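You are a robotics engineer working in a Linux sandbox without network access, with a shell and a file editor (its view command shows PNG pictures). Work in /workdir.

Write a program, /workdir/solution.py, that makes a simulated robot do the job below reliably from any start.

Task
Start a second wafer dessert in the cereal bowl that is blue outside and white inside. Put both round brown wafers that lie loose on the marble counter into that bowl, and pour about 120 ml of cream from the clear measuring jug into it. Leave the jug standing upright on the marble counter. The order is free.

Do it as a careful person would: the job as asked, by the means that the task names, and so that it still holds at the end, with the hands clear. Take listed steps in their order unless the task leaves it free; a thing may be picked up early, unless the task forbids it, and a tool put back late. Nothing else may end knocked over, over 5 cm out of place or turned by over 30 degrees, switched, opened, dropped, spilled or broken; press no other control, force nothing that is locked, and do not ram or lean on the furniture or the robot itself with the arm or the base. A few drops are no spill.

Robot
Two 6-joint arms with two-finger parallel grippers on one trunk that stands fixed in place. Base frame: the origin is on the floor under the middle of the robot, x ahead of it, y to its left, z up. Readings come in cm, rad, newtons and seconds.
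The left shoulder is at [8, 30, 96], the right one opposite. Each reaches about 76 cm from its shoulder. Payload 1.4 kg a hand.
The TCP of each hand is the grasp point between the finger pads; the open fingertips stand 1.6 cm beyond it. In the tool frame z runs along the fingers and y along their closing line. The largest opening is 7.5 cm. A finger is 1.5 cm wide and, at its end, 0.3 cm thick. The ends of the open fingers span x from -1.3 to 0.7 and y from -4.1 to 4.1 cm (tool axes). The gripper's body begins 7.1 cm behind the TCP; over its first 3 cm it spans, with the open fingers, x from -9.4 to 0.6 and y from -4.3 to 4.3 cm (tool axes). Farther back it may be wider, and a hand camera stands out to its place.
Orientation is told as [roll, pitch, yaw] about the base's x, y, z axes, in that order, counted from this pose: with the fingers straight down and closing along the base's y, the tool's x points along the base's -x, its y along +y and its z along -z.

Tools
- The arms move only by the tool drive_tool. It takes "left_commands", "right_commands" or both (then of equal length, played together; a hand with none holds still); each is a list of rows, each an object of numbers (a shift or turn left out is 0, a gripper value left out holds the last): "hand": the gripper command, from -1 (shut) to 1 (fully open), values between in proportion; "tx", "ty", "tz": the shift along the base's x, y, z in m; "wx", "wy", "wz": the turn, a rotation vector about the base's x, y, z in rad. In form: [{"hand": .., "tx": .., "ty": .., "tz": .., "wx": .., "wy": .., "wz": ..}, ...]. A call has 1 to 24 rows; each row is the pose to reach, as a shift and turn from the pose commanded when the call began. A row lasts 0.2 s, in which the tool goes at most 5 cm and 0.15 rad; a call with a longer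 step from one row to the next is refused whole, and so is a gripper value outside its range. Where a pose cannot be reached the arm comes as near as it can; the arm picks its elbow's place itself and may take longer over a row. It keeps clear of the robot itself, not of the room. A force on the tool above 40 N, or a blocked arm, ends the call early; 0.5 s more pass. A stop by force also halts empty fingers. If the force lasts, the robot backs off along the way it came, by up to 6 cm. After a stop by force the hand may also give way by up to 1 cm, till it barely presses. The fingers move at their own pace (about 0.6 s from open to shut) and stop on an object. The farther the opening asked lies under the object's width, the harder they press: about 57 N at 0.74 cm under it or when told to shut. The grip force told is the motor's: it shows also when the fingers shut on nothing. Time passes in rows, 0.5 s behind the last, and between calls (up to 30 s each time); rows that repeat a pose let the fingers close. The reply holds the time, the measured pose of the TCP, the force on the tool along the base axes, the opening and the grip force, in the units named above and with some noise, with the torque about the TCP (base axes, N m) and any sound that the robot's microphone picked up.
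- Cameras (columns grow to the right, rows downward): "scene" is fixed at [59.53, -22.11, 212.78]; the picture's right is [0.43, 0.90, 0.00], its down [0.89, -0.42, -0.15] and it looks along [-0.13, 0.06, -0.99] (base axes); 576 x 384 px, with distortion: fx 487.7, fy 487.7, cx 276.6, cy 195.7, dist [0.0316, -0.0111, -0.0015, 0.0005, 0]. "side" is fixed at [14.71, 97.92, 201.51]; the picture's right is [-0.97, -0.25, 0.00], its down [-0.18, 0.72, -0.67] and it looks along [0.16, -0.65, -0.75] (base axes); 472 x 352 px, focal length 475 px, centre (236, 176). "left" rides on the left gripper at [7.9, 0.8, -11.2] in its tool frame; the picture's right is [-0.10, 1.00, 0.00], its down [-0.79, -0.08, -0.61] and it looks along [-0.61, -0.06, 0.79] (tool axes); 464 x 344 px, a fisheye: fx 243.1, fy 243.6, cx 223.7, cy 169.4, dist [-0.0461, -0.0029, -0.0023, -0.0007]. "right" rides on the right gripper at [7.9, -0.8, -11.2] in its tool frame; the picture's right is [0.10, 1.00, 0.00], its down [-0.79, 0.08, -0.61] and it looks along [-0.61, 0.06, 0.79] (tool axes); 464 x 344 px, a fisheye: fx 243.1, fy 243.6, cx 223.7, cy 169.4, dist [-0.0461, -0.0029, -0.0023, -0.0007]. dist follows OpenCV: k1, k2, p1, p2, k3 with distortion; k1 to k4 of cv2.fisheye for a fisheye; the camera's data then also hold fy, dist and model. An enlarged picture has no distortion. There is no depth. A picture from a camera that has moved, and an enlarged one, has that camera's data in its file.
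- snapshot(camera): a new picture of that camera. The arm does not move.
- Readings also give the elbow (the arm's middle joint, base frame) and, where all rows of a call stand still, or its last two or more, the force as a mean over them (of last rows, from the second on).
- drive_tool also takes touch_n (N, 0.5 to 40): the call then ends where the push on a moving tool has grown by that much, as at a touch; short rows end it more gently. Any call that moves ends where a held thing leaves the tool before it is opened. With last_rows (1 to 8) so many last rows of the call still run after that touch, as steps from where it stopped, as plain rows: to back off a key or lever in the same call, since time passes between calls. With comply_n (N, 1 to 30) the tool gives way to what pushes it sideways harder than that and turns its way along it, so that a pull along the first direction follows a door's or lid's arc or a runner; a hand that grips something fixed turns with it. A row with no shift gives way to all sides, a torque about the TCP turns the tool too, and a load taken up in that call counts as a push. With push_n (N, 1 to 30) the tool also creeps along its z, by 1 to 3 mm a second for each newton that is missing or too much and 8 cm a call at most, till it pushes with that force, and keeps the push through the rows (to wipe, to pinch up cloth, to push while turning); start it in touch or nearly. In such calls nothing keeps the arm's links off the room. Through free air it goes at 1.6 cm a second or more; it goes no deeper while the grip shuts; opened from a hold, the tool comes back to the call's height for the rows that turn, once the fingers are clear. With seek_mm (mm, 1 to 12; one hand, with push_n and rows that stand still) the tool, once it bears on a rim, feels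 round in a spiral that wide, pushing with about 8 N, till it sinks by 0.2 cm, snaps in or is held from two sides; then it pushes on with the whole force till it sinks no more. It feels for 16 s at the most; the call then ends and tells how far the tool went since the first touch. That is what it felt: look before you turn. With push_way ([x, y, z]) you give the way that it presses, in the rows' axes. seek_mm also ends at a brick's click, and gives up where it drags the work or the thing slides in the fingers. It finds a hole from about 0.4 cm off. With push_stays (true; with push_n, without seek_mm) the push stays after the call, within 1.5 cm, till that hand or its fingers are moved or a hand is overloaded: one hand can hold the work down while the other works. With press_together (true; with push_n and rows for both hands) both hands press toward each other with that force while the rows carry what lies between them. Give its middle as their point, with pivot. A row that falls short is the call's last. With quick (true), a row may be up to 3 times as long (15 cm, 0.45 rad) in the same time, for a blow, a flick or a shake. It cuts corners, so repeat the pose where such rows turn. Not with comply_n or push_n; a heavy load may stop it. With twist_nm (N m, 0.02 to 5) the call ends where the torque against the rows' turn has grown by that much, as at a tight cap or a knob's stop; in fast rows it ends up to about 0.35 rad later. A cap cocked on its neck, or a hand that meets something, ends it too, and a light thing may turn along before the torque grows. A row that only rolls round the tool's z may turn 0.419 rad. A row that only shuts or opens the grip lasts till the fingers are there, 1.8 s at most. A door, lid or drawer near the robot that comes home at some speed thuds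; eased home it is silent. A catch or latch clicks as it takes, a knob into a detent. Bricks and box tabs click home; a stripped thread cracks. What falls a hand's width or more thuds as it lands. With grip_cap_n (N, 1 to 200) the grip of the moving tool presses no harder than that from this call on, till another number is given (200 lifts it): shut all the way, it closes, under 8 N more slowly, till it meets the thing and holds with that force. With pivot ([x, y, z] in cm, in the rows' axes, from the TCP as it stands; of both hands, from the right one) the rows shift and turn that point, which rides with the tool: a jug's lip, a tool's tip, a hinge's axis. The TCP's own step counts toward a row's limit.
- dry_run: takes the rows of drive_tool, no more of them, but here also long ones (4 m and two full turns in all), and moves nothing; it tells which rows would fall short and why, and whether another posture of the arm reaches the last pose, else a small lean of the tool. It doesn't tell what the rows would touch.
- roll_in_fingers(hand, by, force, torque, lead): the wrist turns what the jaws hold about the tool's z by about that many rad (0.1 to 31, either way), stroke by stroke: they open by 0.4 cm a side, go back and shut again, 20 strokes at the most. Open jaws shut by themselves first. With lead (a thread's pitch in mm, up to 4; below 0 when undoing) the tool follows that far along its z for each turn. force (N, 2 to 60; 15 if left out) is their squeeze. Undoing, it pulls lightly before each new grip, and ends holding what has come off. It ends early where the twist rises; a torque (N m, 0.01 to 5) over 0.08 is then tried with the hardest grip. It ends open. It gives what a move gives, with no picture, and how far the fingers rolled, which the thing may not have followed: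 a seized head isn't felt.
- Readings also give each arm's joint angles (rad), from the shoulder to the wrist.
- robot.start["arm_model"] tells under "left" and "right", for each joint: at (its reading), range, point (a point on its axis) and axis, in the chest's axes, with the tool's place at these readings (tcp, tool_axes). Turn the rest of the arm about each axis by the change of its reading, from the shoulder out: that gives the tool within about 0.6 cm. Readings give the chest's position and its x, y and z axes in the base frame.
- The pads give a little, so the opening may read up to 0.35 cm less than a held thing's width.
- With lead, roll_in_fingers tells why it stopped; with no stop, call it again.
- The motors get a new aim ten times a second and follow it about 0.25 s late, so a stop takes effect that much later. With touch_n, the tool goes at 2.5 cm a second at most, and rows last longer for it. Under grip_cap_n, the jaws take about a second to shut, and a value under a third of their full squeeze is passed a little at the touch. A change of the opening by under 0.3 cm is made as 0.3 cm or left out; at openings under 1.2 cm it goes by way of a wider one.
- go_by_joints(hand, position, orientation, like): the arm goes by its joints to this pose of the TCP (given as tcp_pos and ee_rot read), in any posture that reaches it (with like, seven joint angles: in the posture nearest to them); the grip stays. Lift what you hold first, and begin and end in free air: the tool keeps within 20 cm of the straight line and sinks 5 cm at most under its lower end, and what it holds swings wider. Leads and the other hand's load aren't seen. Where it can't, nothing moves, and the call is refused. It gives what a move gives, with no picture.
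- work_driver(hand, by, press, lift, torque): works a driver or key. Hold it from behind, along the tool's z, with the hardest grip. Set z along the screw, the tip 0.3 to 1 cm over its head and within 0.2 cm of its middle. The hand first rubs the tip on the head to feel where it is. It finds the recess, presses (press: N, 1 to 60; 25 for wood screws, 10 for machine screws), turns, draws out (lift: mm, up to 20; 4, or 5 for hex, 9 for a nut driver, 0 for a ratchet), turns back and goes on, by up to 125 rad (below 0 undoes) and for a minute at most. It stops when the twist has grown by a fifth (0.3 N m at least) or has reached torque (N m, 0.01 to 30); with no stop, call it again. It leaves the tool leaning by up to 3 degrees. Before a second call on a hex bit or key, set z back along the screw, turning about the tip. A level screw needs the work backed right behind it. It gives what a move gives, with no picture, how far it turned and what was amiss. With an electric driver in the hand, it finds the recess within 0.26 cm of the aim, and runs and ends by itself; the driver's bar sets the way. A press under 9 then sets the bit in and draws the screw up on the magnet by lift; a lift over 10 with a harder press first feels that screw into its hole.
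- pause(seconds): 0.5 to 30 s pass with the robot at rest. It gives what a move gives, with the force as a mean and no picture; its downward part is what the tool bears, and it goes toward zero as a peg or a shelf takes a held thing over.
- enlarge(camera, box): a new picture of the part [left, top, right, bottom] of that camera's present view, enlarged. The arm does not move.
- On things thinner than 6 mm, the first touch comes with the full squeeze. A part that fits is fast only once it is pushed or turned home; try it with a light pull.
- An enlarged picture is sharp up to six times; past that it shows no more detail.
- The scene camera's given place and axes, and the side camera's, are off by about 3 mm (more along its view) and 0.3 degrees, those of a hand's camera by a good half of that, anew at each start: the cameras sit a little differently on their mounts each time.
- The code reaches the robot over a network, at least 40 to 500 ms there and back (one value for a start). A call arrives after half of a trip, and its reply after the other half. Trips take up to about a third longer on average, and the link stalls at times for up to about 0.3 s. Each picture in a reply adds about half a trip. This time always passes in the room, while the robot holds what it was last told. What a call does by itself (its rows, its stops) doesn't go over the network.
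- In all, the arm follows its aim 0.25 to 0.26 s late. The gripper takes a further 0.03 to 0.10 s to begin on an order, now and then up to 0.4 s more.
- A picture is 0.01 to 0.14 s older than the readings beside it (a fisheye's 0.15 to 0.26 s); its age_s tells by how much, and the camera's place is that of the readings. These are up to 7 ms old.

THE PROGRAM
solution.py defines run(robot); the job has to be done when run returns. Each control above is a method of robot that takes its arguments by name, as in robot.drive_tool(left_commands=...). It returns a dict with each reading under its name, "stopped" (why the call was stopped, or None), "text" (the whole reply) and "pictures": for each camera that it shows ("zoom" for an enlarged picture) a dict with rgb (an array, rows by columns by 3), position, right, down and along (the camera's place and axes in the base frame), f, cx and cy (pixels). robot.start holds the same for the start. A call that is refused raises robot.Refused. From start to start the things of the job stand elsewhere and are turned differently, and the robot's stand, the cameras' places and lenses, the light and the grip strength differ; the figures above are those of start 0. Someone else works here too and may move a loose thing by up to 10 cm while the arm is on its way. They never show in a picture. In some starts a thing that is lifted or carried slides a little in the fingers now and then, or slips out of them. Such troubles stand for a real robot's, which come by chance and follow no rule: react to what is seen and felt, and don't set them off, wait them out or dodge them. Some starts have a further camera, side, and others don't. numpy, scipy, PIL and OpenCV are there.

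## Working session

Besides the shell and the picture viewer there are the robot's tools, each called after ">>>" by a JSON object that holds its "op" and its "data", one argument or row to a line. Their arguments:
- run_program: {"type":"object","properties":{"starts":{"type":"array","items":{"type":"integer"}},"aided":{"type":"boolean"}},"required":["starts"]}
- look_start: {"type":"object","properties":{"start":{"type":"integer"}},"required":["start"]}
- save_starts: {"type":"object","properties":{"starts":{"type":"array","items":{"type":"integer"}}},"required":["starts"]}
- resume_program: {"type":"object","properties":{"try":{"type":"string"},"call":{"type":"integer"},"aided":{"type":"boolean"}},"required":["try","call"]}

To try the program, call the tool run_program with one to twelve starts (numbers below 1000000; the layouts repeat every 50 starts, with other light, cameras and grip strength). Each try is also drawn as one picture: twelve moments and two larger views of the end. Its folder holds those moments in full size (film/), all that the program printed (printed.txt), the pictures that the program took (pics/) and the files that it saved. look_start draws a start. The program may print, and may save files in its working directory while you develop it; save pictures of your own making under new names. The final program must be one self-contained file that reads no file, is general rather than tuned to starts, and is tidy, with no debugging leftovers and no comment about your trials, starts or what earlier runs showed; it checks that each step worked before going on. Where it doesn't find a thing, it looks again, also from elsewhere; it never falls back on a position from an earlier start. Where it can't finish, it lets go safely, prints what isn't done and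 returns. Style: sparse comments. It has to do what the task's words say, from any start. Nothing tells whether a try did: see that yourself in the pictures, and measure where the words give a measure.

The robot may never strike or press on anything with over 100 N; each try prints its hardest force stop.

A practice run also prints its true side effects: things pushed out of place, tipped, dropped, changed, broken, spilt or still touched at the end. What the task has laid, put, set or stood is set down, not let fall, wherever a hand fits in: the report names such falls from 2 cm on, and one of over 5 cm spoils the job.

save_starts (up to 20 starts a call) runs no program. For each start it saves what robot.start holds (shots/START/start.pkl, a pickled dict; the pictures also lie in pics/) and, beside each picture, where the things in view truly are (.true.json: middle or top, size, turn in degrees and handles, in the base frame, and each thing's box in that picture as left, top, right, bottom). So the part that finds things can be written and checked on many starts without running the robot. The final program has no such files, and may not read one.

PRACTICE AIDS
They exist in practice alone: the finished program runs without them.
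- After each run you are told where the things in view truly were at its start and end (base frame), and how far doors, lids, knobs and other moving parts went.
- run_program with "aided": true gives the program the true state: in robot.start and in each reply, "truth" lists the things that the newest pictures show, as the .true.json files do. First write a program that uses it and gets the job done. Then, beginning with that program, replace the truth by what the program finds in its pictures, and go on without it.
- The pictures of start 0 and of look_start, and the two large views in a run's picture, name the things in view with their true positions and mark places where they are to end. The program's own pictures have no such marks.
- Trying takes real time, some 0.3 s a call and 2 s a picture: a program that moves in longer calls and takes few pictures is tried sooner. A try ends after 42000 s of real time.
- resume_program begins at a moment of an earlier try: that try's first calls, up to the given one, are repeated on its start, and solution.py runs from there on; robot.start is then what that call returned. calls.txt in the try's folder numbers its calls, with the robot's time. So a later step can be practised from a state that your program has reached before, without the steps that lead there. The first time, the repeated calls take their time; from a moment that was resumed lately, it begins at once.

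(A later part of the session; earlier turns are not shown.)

```bash
cd /workdir; for s in 53 55 72; do echo == $s; grep -v "locate\|calm\|survey\|state" runs/041_start$s/log.txt | grep -B8 "isn't held\|left the tool" | grep -v "TRUE jug\|TRUE bowl" | sed 's/wafer_outline//' | tr -s ' ' | cut -c1-150; done
```

```text
== 53
#29 t41 TRUE wafer [39.60 -3.10 90.40] yaw -90.00 tilt 0
#34 t49 plan [[7.02 left -70.00 35.00] [7.02 right -20.00 35.00]]
#36 t59 sight [40.05 -4.1 90.02] [ 0.55 -0.6 0.02] [-4.73 -1.9 -0. ] [1. 1.]
#39 t62 sight [39.98 -3.94 90.16] [-0.08 0.16 0.14] [-0.56 -0.48 0. ] [1. 1.]
#42 t66 sight [39.9 -3.92 90.15] [-0.08 0.03 -0.01] [-0.12 -0.12 0. ] [1. 1.]
#42 t66 miss -0.10 -0.17 -0.15 [-0.34 -0.08 -1.88 0.01 0.02 -0.01]
#43 t70 TRUE wafer [39.70 -2.20 90.40] yaw -92.00 tilt 0
#43 t70 shut 0.00 1.1
#45 t74 PRINT A step failed: the wafer isn't held.
== 55
#28 t47 TRUE wafer [43.10 0.00 91.20] yaw 24.00 tilt 0
#33 t55 plan [[7.02 left -60.00 35.00] [7.93 right -40.00 35.00]]
#35 t65 sight [ 38.76 -17.08 90.34] [ 1.26 -1.58 0.34] [-1.88 0.32 -0. ] [1. 1.]
#38 t68 sight [ 38.76 -16.91 90.18] [-0. 0.18 -0.16] [-0.65 -0.72 0. ] [1. 1.]
#43 t75 sight [ 38.76 -16.77 90.07] [ 0. 0.14 -0.11] [-0.1 -0.56 0. ] [1. 1.]
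#43 t75 miss 0.03 0.04 0.10 [-0.03 -0.22 -0.89 -0. 0.01 -0.01]
#44 t80 TRUE wafer [39.90 -17.10 90.40] yaw -124.00 tilt 0
#44 t80 shut 0.00 24.1
#46 t84 PRINT A step failed: the wafer isn't held.
== 72
#10 t14 sight [ 37.05 -17.14 90.94] [0.05 0.86 0.94] [ 0.68 -2.56 0. ] [1. 1.]
#13 t17 sight [ 36.92 -17.21 90.94] [-0.13 -0.07 0.01] [-0.61 -0.78 -0. ] [1. 1.]
#16 t21 sight [ 36.81 -17.24 90.85] [-0.12 -0.03 -0.1 ] [-0.36 -0.5 -0. ] [1. 1.]
#16 t21 miss 0.26 -0.12 0.19 [-0.09 -0.3 -0.83 -0.01 0.01 -0. ]
#18 t24 sight [ 36.84 -17.26 90.84] [ 0.04 -0.02 -0.01] [-0.17 -0.35 -0. ] [1. 1.]
#18 t24 miss -0.01 0.14 0.17 [-0.03 -0.17 -0.84 -0. 0.01 -0. ]
#19 t29 TRUE wafer [38.20 -19.00 90.40] yaw -159.00 tilt 0
#19 t29 shut 0.00 30.1
#21 t32 PRINT A step failed: the wafer isn't held.
--
#51 t77 plan [[6.90 left -60.00 35.00] [7.02 right -40.00 35.00]]
#53 t85 sight [ 37.98 -18.19 90.95] [-0.02 0.81 0.95] [ 0.67 -3. 0. ] [1. 1.]
#56 t88 sight [ 37.78 -18.38 90.95] [-0.2 -0.19 -0. ] [-0.82 -0.73 -0. ] [1. 1.]
#59 t92 sight [ 37.68 -18.41 90.84] [-0.11 -0.03 -0.1 ] [-0.33 -0.46 -0. ] [1. 1.]
#59 t92 miss -0.06 -0.12 0.15 [-0.13 -0.22 -1.12 -0.01 0.02 -0.01]
#60 t99 TRUE wafer [38.80 -19.90 90.40] yaw -162.00 tilt 0
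#60 t99 shut 1.30 1.6
#61 t101 TRUE wafer [39.40 -20.10 90.40] yaw -170.00 tilt 0
#62 t102 PRINT A step failed: the wafer isn't held.
--
#73 t119 miss 0.14 -0.12 0.15 [-0.04 -0.23 -1.32 -0. 0.01 -0.01]
#75 t122 sight [ 38.92 -19.61 90.83] [-0.02 0. -0.01] [-0.2 -0.27 -0. ] [1. 1.]
#75 t122 miss -0.15 -0.02 0.13 [-0.13 -0.16 -1.32 0. 0.02 -0.01]
#77 t126 sight [ 38.96 -19.61 90.8 ] [ 0.04 -0. -0.03] [-0.06 -0.1 -0. ] [1. 1.]
#77 t126 miss -0.12 0.05 0.08 [-0.21 -0.06 -1.33 0. 0.02 -0. ]
#78 t128 TRUE wafer [40.10 -21.30 90.40] yaw -163.00 tilt 0
#78 t128 shut 1.43 8.4
#79 t130 TRUE wafer [40.40 -21.40 90.40] yaw -170.00 tilt 0
#80 t132 PRINT A step failed: the wafer isn't held.
#84 t134 plan [[6.78 left -50.00 40.00] [7.81 right -10.00 35.00]]
#87 t143 sight [ 40.46 -21.23 90.84] [-0.04 -0.23 0.84] [ 0.84 -4.34 -0. ] [1. 1.]
#89 t145 sight [ 40.38 -21.41 91.01] [-0.08 -0.18 0.17] [-0.43 -1.25 -0. ] [1. 1.]
#92 t148 sight [ 40.28 -21.41 90.9 ] [-0.1 -0. -0.11] [-0.28 -0.29 -0. ] [1. 1.]
#92 t148 miss 0.05 -0.14 -0.03 [-0.05 -0.14 -1.34 -0. 0.02 0. ]
#93 t151 TRUE wafer [40.90 -21.80 90.40] yaw -164.00 tilt 0
#93 t151 shut 2.55 7.3
#94 t154 TRUE wafer [38.50 -21.80 93.40] yaw -164.00 tilt 3
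#95 t157 TEXT 10 stopped stopped in row 10 (right hand): the held thing left the tool; the commanded pose is now the measured one
#95 t157 TRUE wafer [50.40 -11.30 91.20] yaw 38.00 tilt 0
#95 t157 TRUE wafer [52.60 -10.00 91.40] yaw 64.00 tilt 8
#97 t160 PRINT A step failed: the move stopped in row 10 (right hand): the held thing left the tool.
```

```bash
cd /workdir; sed -n '/^#96 /,/^#143 /p' runs/041_start78/log.txt | grep -v "locate\|calm\|survey\|sight\| J \| B \| P \|grip" | tr -s ' ' | cut -c1-190; grep "pour plans" runs/041_start78/log.txt | cut -c1-260;  echo; sed -n '/^#44 /,/^#54 /p' runs/041_start63/log.txt | tr -s ' ' | cut -c1-190
```

```text
#65 t92 pour plans [[6.52 left 80.00 -161.26 0.00] [6.38 left 80.00 -161.26 0.00] [4.86 left 80.00 -171.26 0.00] [6.23 right 100.00 -131.26 0.00] [6.13 right 95.00 -131.26 0.00] [4.52 right 90.00 -121.26 0.00]]
#83 t121 pour plans [[8.23 left 80.00 -155.32 0.00] [8.09 left 80.00 -155.32 0.00] [6.50 left 80.00 -155.32 0.00] [6.51 right 100.00 -135.32 0.00] [6.34 right 95.00 -125.32 0.00] [4.73 right 90.00 -115.32 0.00]]
#148 t223 pour plans [[8.23 left 80.00 -154.00 0.00] [8.09 left 80.00 -154.00 0.00] [6.51 left 80.00 -154.00 0.00] [6.51 right 100.00 -134.00 0.00] [6.34 right 95.00 -124.00 0.00] [4.80 right 90.00 -124.00 0.00]]

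#44 t75 TRUE wafer [43.50 -12.20 92.80] yaw -91.00 tilt 3
#45 t78 TRUE wafer [50.50 -0.50 98.70] yaw -120.00 tilt 5
#46 t78 sight bowl_from_aside [49.92 0.02 90.17] [-0.56 0.4 0.17] [-0.41 1.54 0. ] [1. 0.93 1. ]
#47 t80 TRUE wafer [50.10 -0.70 99.00] yaw -121.00 tilt 4
#48 t80 sight bowl_from_aside [50.04 0.25 90.11] [ 0.12 0.23 -0.06] [0.03 0.12 0. ] [1. 0.93 1. ]
#49 t82 TRUE wafer [51.20 -2.10 94.80] yaw -121.00 tilt 4
#50 t83 TRUE wafer [51.20 -2.10 92.90] yaw -121.00 tilt 4
#51 t85 TEXT 3 stopped stopped in row 3 (left hand): the held thing left the tool; the commanded pose is now the measured one
#51 t85 TRUE wafer [48.70 0.30 91.20] yaw 30.00 tilt 0
#51 t85 TRUE wafer [51.70 -2.40 91.20] yaw -108.00 tilt 0
#51 t85 TRUE bowl [50.60 -0.60 93.40] yaw 106.00 tilt 0
#53 t89 PRINT A step failed: the move stopped in row 3 (left hand): the held thing left the tool.
#57 t95 locate scene fit_bowl [50.68 -0.73 90. ] 0.00 1.00
#57 t95 calm 0.80 0.42
#58 t95 locate scene fit_jug [ 49.45 -24.63 90. ] -103.56 0.97
#58 t95 survey [] 2.07
#58 t95 state 1 0.00 [0.00 0.00 0.00]
#60 t95 locate scene fit_bowl [50.68 -0.72 90. ] 0.00 1.00
#60 t95 calm 0.80 0.42
#61 t95 locate scene fit_jug [ 49.45 -24.63 90. ] -103.56 0.97
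#61 t95 survey [] 2.08
#61 t95 state 2 0.00 [0.00 0.00 0.00]
#61 t95 pour plans [[5.79 left 40.00 -173.56 0.00] [5.90 left 40.00 -153.56 0.00] [4.38 left 40.00 -143.56 0.00] [8.22 right 90.00 -103.56 0.00] [8.14 right 85.00 -103.56 0.00] [6.55 right 8
#63 t102 sight jug_from_aside [ 49.56 -24.59 91.28] [0.1 0.05 1.28] [-0.64 -0.7 -1.28] [1. 1. 1. 0.97 0.5 0.85]
#63 t102 U 315.15 0.28 POURED 0.00
#67 t106 sight jug_from_aside [ 49.42 -24.73 91.23] [-0.13 -0.14 -0.05] [ 0.01 -0.36 -0.41] [1. 1. 1. 0.97 0.88 0.75]
#68 t108 approach 3.00 [-0.02 -0.19 -0.07]
#69 t109 approach 1.50 [-0.03 -0.11 -0.12]
#71 t111 approach 0 [0.05 0.18 0.28]
#72 t111 sight jug_from_aside [ 49.48 -24.68 91.05] [ 0.06 0.05 -0.19] [-0.04 -0.35 1.81] [1. 1. 1. 0.9 0.69 0.7 ]
#73 t113 TRUE jug [49.20 -25.80 97.40] yaw -101.00 tilt 1
#73 t113 bar 0.99 51.2 offset [-0.16 0.04 1.07] sag [-1.53 0.29 0. ]
#74 t113 grip [ 9.39 -0.95 7.87] [-0.6 2.05 -0.9 ] [0.85 0.75 0.82 1. 0.97]
#76 t113 locate scene fit_bowl [50.68 -0.72 90. ] 0.00 1.00
#76 t113 calm 0.80 0.42
#77 t116 TRUE jug [48.60 -26.00 97.60] yaw -102.00 tilt 4
#77 t116 go [-0.4 -0.19 -2. ] [-1.38 3.59 0.03] 0.95 [0.44 0.08 1.53] dq[-18 -16 -10] q2 -0.180
#78 t118 TRUE jug [47.80 -26.10 97.70] yaw -102.00 tilt 6
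#78 t118 go [-0.93 -0.19 -1.83] [-1.15 4.35 0.24] 0.99 [1.38 0.26 3.36] dq[-29 -27 -58] q2 -0.195
#79 t120 TRUE jug [47.90 -25.90 99.30] yaw -102.00 tilt 4
#79 t120 go [-0.75 -0. -0.49] [-0.17 2.01 0.34] 0.99 [2.13 0.26 3.86] dq[ -10 -31 -107] q2 -0.223
#80 t122 TRUE jug [48.80 -26.00 99.90] yaw -102.00 tilt 3
#80 t122 go [-0. 0.01 -0.29] [0. 0.42 0.13] 0.99 [2.13 0.25 4.15] dq[ -10 -34 -111] q2 -0.213
#81 t122 grip [ 9.34 -0.95 7.85] [-0.05 0.56 0.36] [0.82 0.75 0.82 1. 0.97]
#82 t124 TRUE jug [50.00 -22.10 99.90] yaw -95.00 tilt 3
#82 t124 go [-0.04 -0.33 -0.45] [-0.49 0.38 -0.84] 0.99 [2.17 0.59 4.59] dq[ -13 -36 -120] q2 -0.138
#83 t126 TRUE jug [50.60 -19.00 100.40] yaw -89.00 tilt 2
#83 t126 go [ 0.14 -0.21 0.08] [-0.89 -0.53 -0.11] 0.99 [2.03 0.79 4.51] dq[ -11 -36 -116] q2 -0.089
#84 t126 grip [ 9.4 -1.01 7.92] [ 0.24 -0.1 -0.05] [0.75 0.75 0.75 1. 0.97]
#86 t126 locate scene fit_bowl [50.68 -0.73 90. ] 0.00 1.00
#86 t126 calm 0.80 0.42
#87 t130 TRUE jug [50.90 -17.50 102.60] yaw -88.00 tilt 10
#87 t130 go [0.51 0.04 0.51] [-0.16 -1.1 0.74] 0.99 [1.52 0.76 4.01] dq[-14 -34 -96] q2 -0.084
#88 t133 TRUE jug [50.60 -15.70 103.40] yaw -87.00 tilt 22
#88 t133 go [0.22 0.24 0.1 ] [ 0.08 -0.06 0.74] 0.99 [1.3 0.51 3.9 ] dq[-15 -35 -94] q2 -0.037
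#89 t135 TRUE jug [50.90 -14.50 105.10] yaw -88.00 tilt 34
#89 t135 go [0.33 0.19 0.23] [-0.24 -0.23 -0.04] 0.99 [0.97 0.33 3.67] dq[ -20 -29 -101] q2 0.040
#90 t137 TRUE jug [51.10 -14.20 105.50] yaw -87.00 tilt 46
#90 t137 go [0.37 0.23 0.3 ] [ 0.33 -0.73 0.35] 0.99 [0.6 0.1 3.37] dq[-19 -29 -95] q2 0.091
#91 t137 grip [ 9.46 -0.95 7.81] [-0.4 0.14 -0.34] [0.75 0.75 0.75 0.97 1. ]
#91 t137 J 47.24 43.72 0.08 297.17 0.17 slope 0.00
#92 t140 TRUE jug [51.50 -14.70 106.10] yaw -90.00 tilt 52
#92 t140 tilt 6.84 49.98 lip [ 0.54 -2.6 14.24] dz 0.98 sag [-2.22 0.36 0. ] lead 2.42 dq[-16 -16 -83] q2 0.108
#93 t140 grip [ 9.46 -0.93 7.83] [-0.01 -0.08 0.15] [0.78 0.75 0.75 1. 0.97]
#93 t140 J 49.90 51.41 1.69 294.88 0.19 slope 0.00
#94 t140 B 0.80 0.40/10 0.94 [50.68 -0.7 90. ]
#94 t140 P B 0.00 J T F [0. 0. 0.] -> 0.00 = 0.00 rate 0.00
#95 t142 TRUE jug [51.10 -14.70 105.20] yaw -88.00 tilt 55
#95 t142 tilt 3.52 53.60 lip [ 0.05 -2.78 12.59] dz -0.14 sag [-2.23 -0.09 0. ] lead 2.55 dq[-18 -16 -86] q2 0.127
#96 t142 grip [ 9.45 -0.93 7.77] [0.04 0.18 0.09] [0.78 0.75 0.75 1. 1. ]
#96 t142 J 53.78 55.18 0.51 299.73 0.21 slope 0.00
#97 t142 B 0.84 0.38/10 0.89 [50.68 -0.7 90. ]
#97 t142 P B 0.00 J T F [-2.13 0. 0. ] -> 0.00 = 0.00 rate 0.00
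#98 t145 TRUE jug [51.10 -14.60 105.20] yaw -87.00 tilt 57
#98 t145 tilt 1.60 55.66 lip [ 0.02 -2.8 12.14] dz -0.32 sag [-2.06 -0.51 0. ] lead 2.51 dq[-17 -11 -98] q2 0.136
#99 t145 grip [ 9.45 -0.97 7.79] [ 0.09 -0.01 -0.19] [0.8 0.75 0.75 1. 1. ]
#99 t145 J 55.65 56.10 0.26 294.96 0.20 slope 0.00
#100 t145 B 0.84 0.37/9 0.88 [50.68 -0.7 90. ]
#100 t145 P B 0.00 J T F [0. 0. 0.] -> 0.00 = 0.00 rate 0.00
#101 t146 tilt 0.90 56.58 lip [ 0.05 -2.78 12.09] dz -0.25 sag [-1.93 -0.65 0. ] lead 2.32 dq[-16 -9 -98] q2 0.140
#102 t146 grip [ 9.44 -0.99 7.77] [-0.08 -0.12 -0.03] [0.75 0.75 0.75 1. 0.97]
#102 t146 J 56.47 56.43 -0.47 291.28 0.19 slope 0.00
#103 t146 B 0.80 0.39/11 0.86 [50.68 -0.7 90. ]
#103 t146 P B 0.00 J T F [3.2 0. 0. ] -> 0.00 = 0.00 rate 0.00
#104 t148 TRUE jug [51.30 -14.40 105.40] yaw -88.00 tilt 59
#104 t148 tilt 0.90 57.62 lip [ 0.19 -2.74 11.94] dz -0.22 sag [-2.15 -0.63 0. ] lead 2.22 dq[-19 -8 -84] q2 0.145
#105 t148 grip [ 9.44 -0.95 7.79] [ 0.06 -0.05 0.02] [0.8 0.75 0.75 1. 0.97]
#105 t148 J 57.57 58.04 0.72 292.11 0.18 slope 0.00
#106 t148 B 0.80 0.37/17 0.81 [50.68 -0.7 90. ]
#106 t148 P B 0.00 J T F [2.44 0. 0. ] -> 0.00 = 0.00 rate 0.00
#107 t150 tilt 0.90 58.31 lip [ 0.14 -2.71 11.84] dz -0.33 sag [-2.03 -0.77 0. ] lead 2.15 dq[-18 -6 -88] q2 0.147
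#108 t150 grip [ 9.4 -0.96 7.82] [-0.03 -0.05 -0.03] [0.82 0.75 0.82 1. 0.94]
#108 t150 J 58.27 57.97 -0.11 282.69 0.19 slope 0.00
#109 t150 B 0.84 0.31/29 0.81 [50.68 -0.7 90. ]
#109 t150 P B 0.00 J T F [10.73 0. 0. ] -> 0.00 = 0.00 rate 0.00
#110 t152 TRUE wafer [51.30 -1.80 91.20] yaw -114.00 tilt 0
#110 t152 TRUE jug [51.20 -14.30 105.30] yaw -88.00 tilt 61
#110 t152 tilt 0.90 59.06 lip [-0.01 -2.78 11.55] dz -0.48 sag [-2.25 -0.68 0. ] lead 2.25 dq[-16 -10 -91] q2 0.150
#111 t152 grip [ 9.44 -0.99 7.78] [-0.05 0.13 -0.08] [0.8 0.75 0.75 1. 1. ]
#111 t152 J 59.20 58.45 -0.24 274.34 0.21 slope 0.00
#112 t152 B 0.86 0.34/35 0.81 [50.68 -0.7 90. ]
#112 t152 P B 0.00 J T F [18.07 0. 0. ] -> 0.00 = 0.00 rate 0.00
#113 t154 TRUE jug [51.20 -14.40 104.90] yaw -88.00 tilt 62
#113 t154 tilt 0.90 60.45 lip [-0.04 -2.94 10.93] dz -0.85 sag [-2.41 -0.46 0. ] lead 2.51 dq[-19 -16 -86] q2 0.157
#114 t154 grip [ 9.48 -1.01 7.76] [ 0.02 -0.05 0.09] [0.8 0.75 0.75 1. 0.97]
#114 t154 J 60.39 59.63 0.13 266.05 0.20 slope 0.00
#115 t154 B 1.02 0.38/71 0.82 [50.68 -0.7 90. ]
#115 t154 P B 0.00 J T F [25.37 13.09 0. ] -> 13.09 = 9.20 rate 2.12
#116 t156 tilt 0.90 60.54 lip [-0.02 -2.63 11.1 ] dz -0.86 sag [-2.32 -0.23 0. ] lead 2.31 dq[-15 -13 -91] q2 0.157
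#117 t156 grip [ 9.44 -0.99 7.75] [-0.07 -0. -0.08] [0.82 0.75 0.82 1. 0.97]
#117 t156 J 60.54 59.79 -1.10 252.61 0.21 slope 0.00
#118 t156 B 1.26 0.34/126 0.81 [50.68 -0.69 90. ]
#118 t156 P B 24.07 J T F [37.2 16.39 13.02] -> 24.07 = 22.06 rate 4.64
#119 t157 TRUE jug [51.40 -14.10 105.20] yaw -88.00 tilt 63
#119 t157 tilt 0.80 61.19 lip [-0.02 -2.64 11.13] dz -0.65 sag [-2.7 -0. 0. ] lead 2.15 dq[-16 -8 -91] q2 0.164
#120 t157 grip [ 9.44 -0.98 7.78] [0.03 0.05 0.1 ] [0.8 0.75 0.75 1. 0.97]
#120 t157 J 61.23 60.84 0.08 237.90 0.20 slope 0.00
#121 t157 B 1.56 0.42/107 0.78 [50.68 -0.69 90. ]
#121 t157 P B 40.33 J T F [43.58 40.24 30.42] -> 40.33 = 39.01 rate 7.21
#122 t159 tilt 0.58 61.79 lip [ 0.16 -2.69 11.2 ] dz -0.53 sag [-2.7 -0. 0. ] lead 1.93 dq[-14 -13 -69] q2 0.164
#123 t159 grip [ 9.48 -0.98 7.76] [-0.02 0.02 -0.18] [0.78 0.75 0.75 1. 1. ]
#123 t159 J 61.82 61.88 -0.78 229.60 0.18 slope -0.12
#124 t159 B 1.82 0.44/97 0.78 [50.68 -0.69 90. ]
#124 t159 P B 56.65 J T F [49.26 52.51 52.71] -> 56.65 = 55.83 rate 8.03
#125 t161 TRUE jug [51.60 -14.10 105.50] yaw -90.00 tilt 64
#125 t161 tilt 0.51 62.05 lip [ 0.29 -2.68 11.18] dz -0.56 sag [-2.7 -0. 0. ] lead 1.87 dq[-16 -11 -63] q2 0.168
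#126 t161 grip [ 9.49 -1.02 7.73] [-0.02 0.02 -0.1 ] [0.8 0.75 0.75 1. 0.94]
#126 t161 J 62.07 62.02 1.39 219.27 0.21 slope -0.06
#127 t161 B 1.98 0.39/90 0.81 [50.68 -0.69 90. ]
#127 t161 P B 67.75 J T F [62.05 59.87 68.68] -> 67.75 = 68.76 rate 8.29
#128 t163 tilt 0.37 62.27 lip [ 0.17 -2.56 11.18] dz -0.53 sag [-2.7 -0. 0. ] lead 1.82 dq[-16 -5 -74] q2 0.168
#129 t163 grip [ 9.49 -1.03 7.78] [ 0.05 -0.01 0.01] [0.8 0.75 0.75 1. 1. ]
#129 t163 J 62.26 62.06 0.51 211.68 0.19 slope -0.06
#130 t163 B 2.04 0.44/62 0.75 [50.68 -0.69 90. ]
#130 t163 P B 72.13 J T F [71.57 67.63 82.85] -> 72.13 = 75.08 rate 6.22
#131 t164 tilt 0.46 62.76 lip [ 0.23 -2.76 11.16] dz -0.45 sag [-2.7 -0. 0. ] lead 1.71 dq[-15 -6 -68] q2 0.168
#132 t164 grip [ 9.53 -1.07 7.73] [-0.06 0.05 -0.13] [0.75 0.75 0.75 1. 0.94]
#132 t164 J 62.81 62.89 1.04 210.28 0.18 slope -0.10
#133 t164 B 2.06 0.45/44 0.78 [50.68 -0.69 90. ]
#133 t164 P B 73.62 J T F [73.09 81.42 85.04] -> 73.62 = 75.79 rate 3.37
#134 t166 TRUE jug [51.50 -14.10 105.70] yaw -91.00 tilt 66
#134 t166 tilt 0.69 63.56 lip [ 0.13 -2.77 10.99] dz -0.54 sag [-2.7 -0. 0. ] lead 1.67 dq[-15 -1 -78] q2 0.168
#135 t166 grip [ 9.47 -1.01 7.73] [-0.02 -0. 0.06] [0.8 0.75 0.75 1. 0.94]
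#135 t166 J 63.56 62.78 -0.69 191.80 0.20 slope -0.05
#136 t166 B 2.18 0.46/67 0.79 [50.68 -0.69 90. ]
#136 t166 P B 82.83 J T F [89.62 92.36 82.19] -> 82.83 = 81.35 rate 2.74
#137 t168 tilt 0.67 64.16 lip [ 0.03 -2.72 10.95] dz -0.53 sag [-2.7 -0. 0. ] lead 1.63 dq[-12 -8 -67] q2 0.169
#138 t168 grip [ 9.49 -1.08 7.73] [ 0. 0.07 -0.09] [0.8 0.75 0.75 1. 1. ]
#138 t168 J 64.24 63.31 0.73 184.85 0.20 slope -0.27
#139 t168 B 2.32 0.38/82 0.78 [50.68 -0.69 90. ]
#139 t168 P B 94.21 J T F [ 92.34 100.95 86.29] -> 94.21 = 92.23 rate 4.27
#140 t170 tilt 0.40 64.67 lip [ 0.07 -2.84 10.99] dz -0.42 sag [-2.7 -0. 0. ] lead 1.46 dq[ -8 -9 -63] q2 0.169
#141 t170 grip [ 9.51 -1.08 7.69] [0.11 0.08 0.05] [0.78 0.75 0.75 1. 1. ]
#141 t170 J 64.74 64.05 0.75 176.51 0.16 slope -0.46
#142 t170 B 2.42 0.45/66 0.76 [50.68 -0.69 90. ]
#142 t170 P B 102.75 J T F [100.6 107.3 99.06] -> 102.75 = 102.71 rate 5.58
#143 t171 tilt 0.15 64.74 lip [ 0.1 -2.8 10.97] dz -0.47 sag [-2.7 -0. 0. ] lead 1.47 dq[ -8 -8 -66] q2 0.169
#144 t171 grip [ 9.51 -1.07 7.7 ] [0.02 0.01 0.01] [0.8 0.75 0.75 1. 1. ]
#144 t171 J 64.74 64.08 0.69 169.10 0.20 slope -0.53
#145 t171 B 2.50 0.38/90 0.76 [50.68 -0.69 90. ]
#145 t171 P B 109.80 J T F [108.2 105.14 112.2 ] -> 109.80 = 110.78 rate 5.30
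#146 t174 TRUE wafer [48.90 0.20 92.90] yaw 31.00 tilt 0
#146 t174 TRUE wafer [51.30 -1.60 92.90] yaw -115.00 tilt 0
#146 t174 TRUE jug [50.70 -14.60 104.10] yaw -88.00 tilt 51
#146 t174 go [-0.09 0.34 -0.79] [-0.84 1.21 -0.27] 0.95 [ 0.13 -0.34 2.26] dq[-35 0 -64] q2 0.101
#147 t175 TRUE jug [50.30 -15.00 104.20] yaw -88.00 tilt 34
#147 t175 go [-0.23 -0.21 -0.25] [-0.4 0.77 0.15] 0.95 [ 0.36 -0.13 2.51] dq[-34 -3 -66] q2 0.005
#148 t179 TRUE jug [49.60 -17.70 102.00] yaw -89.00 tilt 16
#148 t179 go [-0.88 -0.38 -0.13] [ 0.21 0.81 -0.17] 0.95 [1.24 0.25 2.64] dq[-11 -15 -85] q2 -0.110
#149 t182 TRUE jug [50.30 -19.00 99.90] yaw -90.00 tilt 0
#149 t182 go [-0.17 -0.19 -0.13] [ 0.34 -0.1 -0.41] 0.95 [1.42 0.45 2.77] dq[ -6 -19 -83] q2 -0.105
#150 t182 grip [ 9.42 -0.94 7.85] [ 0.11 -0.61 0.4 ] [0.78 0.75 0.82 1. 1. ]
#151 t185 TRUE jug [49.70 -23.10 100.40] yaw -97.00 tilt 0
#151 t185 go [0.1 0.18 0.29] [ 0.51 -0.16 0.15] 0.95 [1.32 0.27 2.48] dq[ -6 -14 -80] q2 -0.176
#152 t187 TRUE jug [49.10 -25.60 99.40] yaw -102.00 tilt 1
#152 t187 go [ 0.17 0.22 -0.57] [0.13 0.98 0.22] 0.95 [1.15 0.04 3.05] dq[-26 -13 -75] q2 -0.201
#153 t187 grip [ 9.4 -0.95 7.84] [-0.12 0.22 -0.29] [0.8 0.75 0.75 1. 1. ]
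#154 t189 TRUE jug [48.80 -25.80 99.00] yaw -102.00 tilt 0
#154 t189 go [-0.29 -0.14 0.32] [ 0.26 -0.22 -0.25] 0.95 [1.44 0.19 2.72] dq[ -9 -14 -88] q2 -0.218
#155 t192 TRUE jug [48.80 -25.80 97.40] yaw -102.00 tilt 2
#155 t192 down [-0.18 -0.02 0.13] [0.22 0.56 0.05]
#155 t192 down [-0.18 -0.02 0.13] [0.22 0.56 0.05]
#155 t192 down [-0.18 -0.02 0.13] [0.22 0.56 0.05]
#156 t194 TRUE jug [48.80 -25.90 97.20] yaw -99.00 tilt 0
#158 t196 sight jug_from_aside [ 49.24 -24.52 91.29] [ 0.05 -0.06 0.1 ] [-0.16 0.02 2.87] [1. 1. 1. 0.97 0.5 0.8 ]
#158 t196 U 190.24 0.27 POURED 124.91
#161 t200 locate scene fit_bowl [50.68 -0.72 90. ] 0.00 1.00
#161 t200 calm 3.04 0.52
#162 t200 locate scene fit_jug [ 49.14 -24.57 90. ] -98.17 0.93
#162 t200 survey [] 1.97
#162 t200 state 2 124.91 [110.78 124.91 126.28]
```

```bash
cd /workdir; ls; ls src dev; wc -l src/*.py; cat dev/build.sh; cat dev/debug.py
```

```text
dev
pics
runs
shots
solution.py
src
start0
dev:
b1.py
b2.py
b3.py
b4.py
b5.py
bare.py
base.py
bowl1.py
bowl2.py
bowls.pkl
build.sh
debug.py
e1.py
e2.py
e3.py
e4.py
e5.py
ed.py
f1.py
f2.py
f3.py
f4.py
f5.py
f6.py
g1.py
g2.py
g3.py
j3.py
jug1.py
jug2.py
k1.py
k2.py
k3.py
m1.png
m2.png
mont.py
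o1.py
o1.txt
o2.txt
p1.py
p2.py
p3.py
p4.py
p5.py
p6.py
p7.py
p8.py
p9.py
pl.py
pp.sh
r1.py
reach.py
sheet.py
src_013
src_014
src_016
src_021
src_026
src_033
src_035
src_041
summ.py
t.py
vis.py
w1.py
w2.py
x1.py
x10.py
x11.py
x12.py
x13.py
x14.py
x2.py
x3.py
x4.py
x5.py
x6.py
x7.py
x8.py
x9.py

src:
a_geom.py
b_things.py
c_arm.py
d_scene.py
e_wafer.py
f_jug.py
g_pour.py
h_job.py
  262 src/a_geom.py
  296 src/b_things.py
  252 src/c_arm.py
   93 src/d_scene.py
  172 src/e_wafer.py
  138 src/f_jug.py
  310 src/g_pour.py
   70 src/h_job.py
 1593 total
#!/bin/sh
# build.sh [extra dev file...]  -> solution.py with debug hooks
cd /workdir; cat src/[a-z]_*.py dev/debug.py "$@" > solution.py; python3 -c "import ast;ast.parse(open('solution.py').read())" && wc -l solution.py


# ---- dev only ----
import re as _re
np.set_printoptions(precision=2, suppress=True, linewidth=200)
_rig = []
_log = open("log.txt", "w")
def _fmt(a):
    if isinstance(a, (float, np.floating)): return f"{a:.2f}"
    if isinstance(a, (list, tuple)): return "[" + " ".join(_fmt(x) for x in a) + "]"
    return str(a)
_print = print
def note(*a):
    r = _rig[0]
    _print(f"#{r.n} t{r.state['clock']:.0f}", *map(_fmt, a), file=_log, flush=True)
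def print(*a):
    _print(*a); note("PRINT", *a)
_init, _call = Rig.__init__, Rig.call
def _i(self, robot):
    _rig[:] = [self]; self.n = 0; self.last = {}; _init(self, robot)
def _c(self, name, **k):
    r = _call(self, name, **k); self.n += 1
    if name == "drive_tool":
        odd = [l for l in r["text"].splitlines() if not _re.match(r"\s*(clock|left_|right_|chest|truth|\[|\w+ joints allow)", l)]
        rows = len(k.get("left_commands") or k.get("right_commands"))
        if r["stopped"] or len(odd) > 1 or (odd and len(odd[0]) > 40): note("TEXT", rows, "stopped" if r["stopped"] else "", " | ".join(odd)[:400])
    seen = {}
    for t in r.get("truth", []):
        if t["name"] in ("vanilla wafer", "cereal bowl", "measuring jug") and (t["name"] != "vanilla wafer" or t["centre"][0] < 76):
            seen.setdefault(t["name"], []).append(t)
    for n, ts in seen.items():
        for t in ts:
            key = np.r_[t["centre"], t.get("tilt", 0) / 5, (t.get("yaw", 0) / 10 if "jug" in n else 0)]
            old = self.last.setdefault(n, [])
            if not any(np.abs(key - o).max() < 0.25 for o in old[-6:]):
                old.append(key); note("      TRUE", n.split()[1], t["centre"], "yaw", t.get("yaw"), "tilt", t.get("tilt"))
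    return r
Rig.__init__, Rig.call = _i, _c

def lag(arm):
    def exact(pose):
        q = arm.joints.copy()
        for _ in range(8):
            p, R, places, axes = arm.chain.forward(q[None])
            J = np.concatenate([np.cross(axes[0], p[0] - places[0]), axes[0]], -1).T
            q += np.linalg.solve(J, Pose(p[0], R[0]).way_to(pose))
        return q
    return "dq" + str(np.round(1000 * (exact(arm.aimed) - exact(arm.pose))[1:4]).astype(int)) + " q2 %.3f" % arm.joints[1]
```

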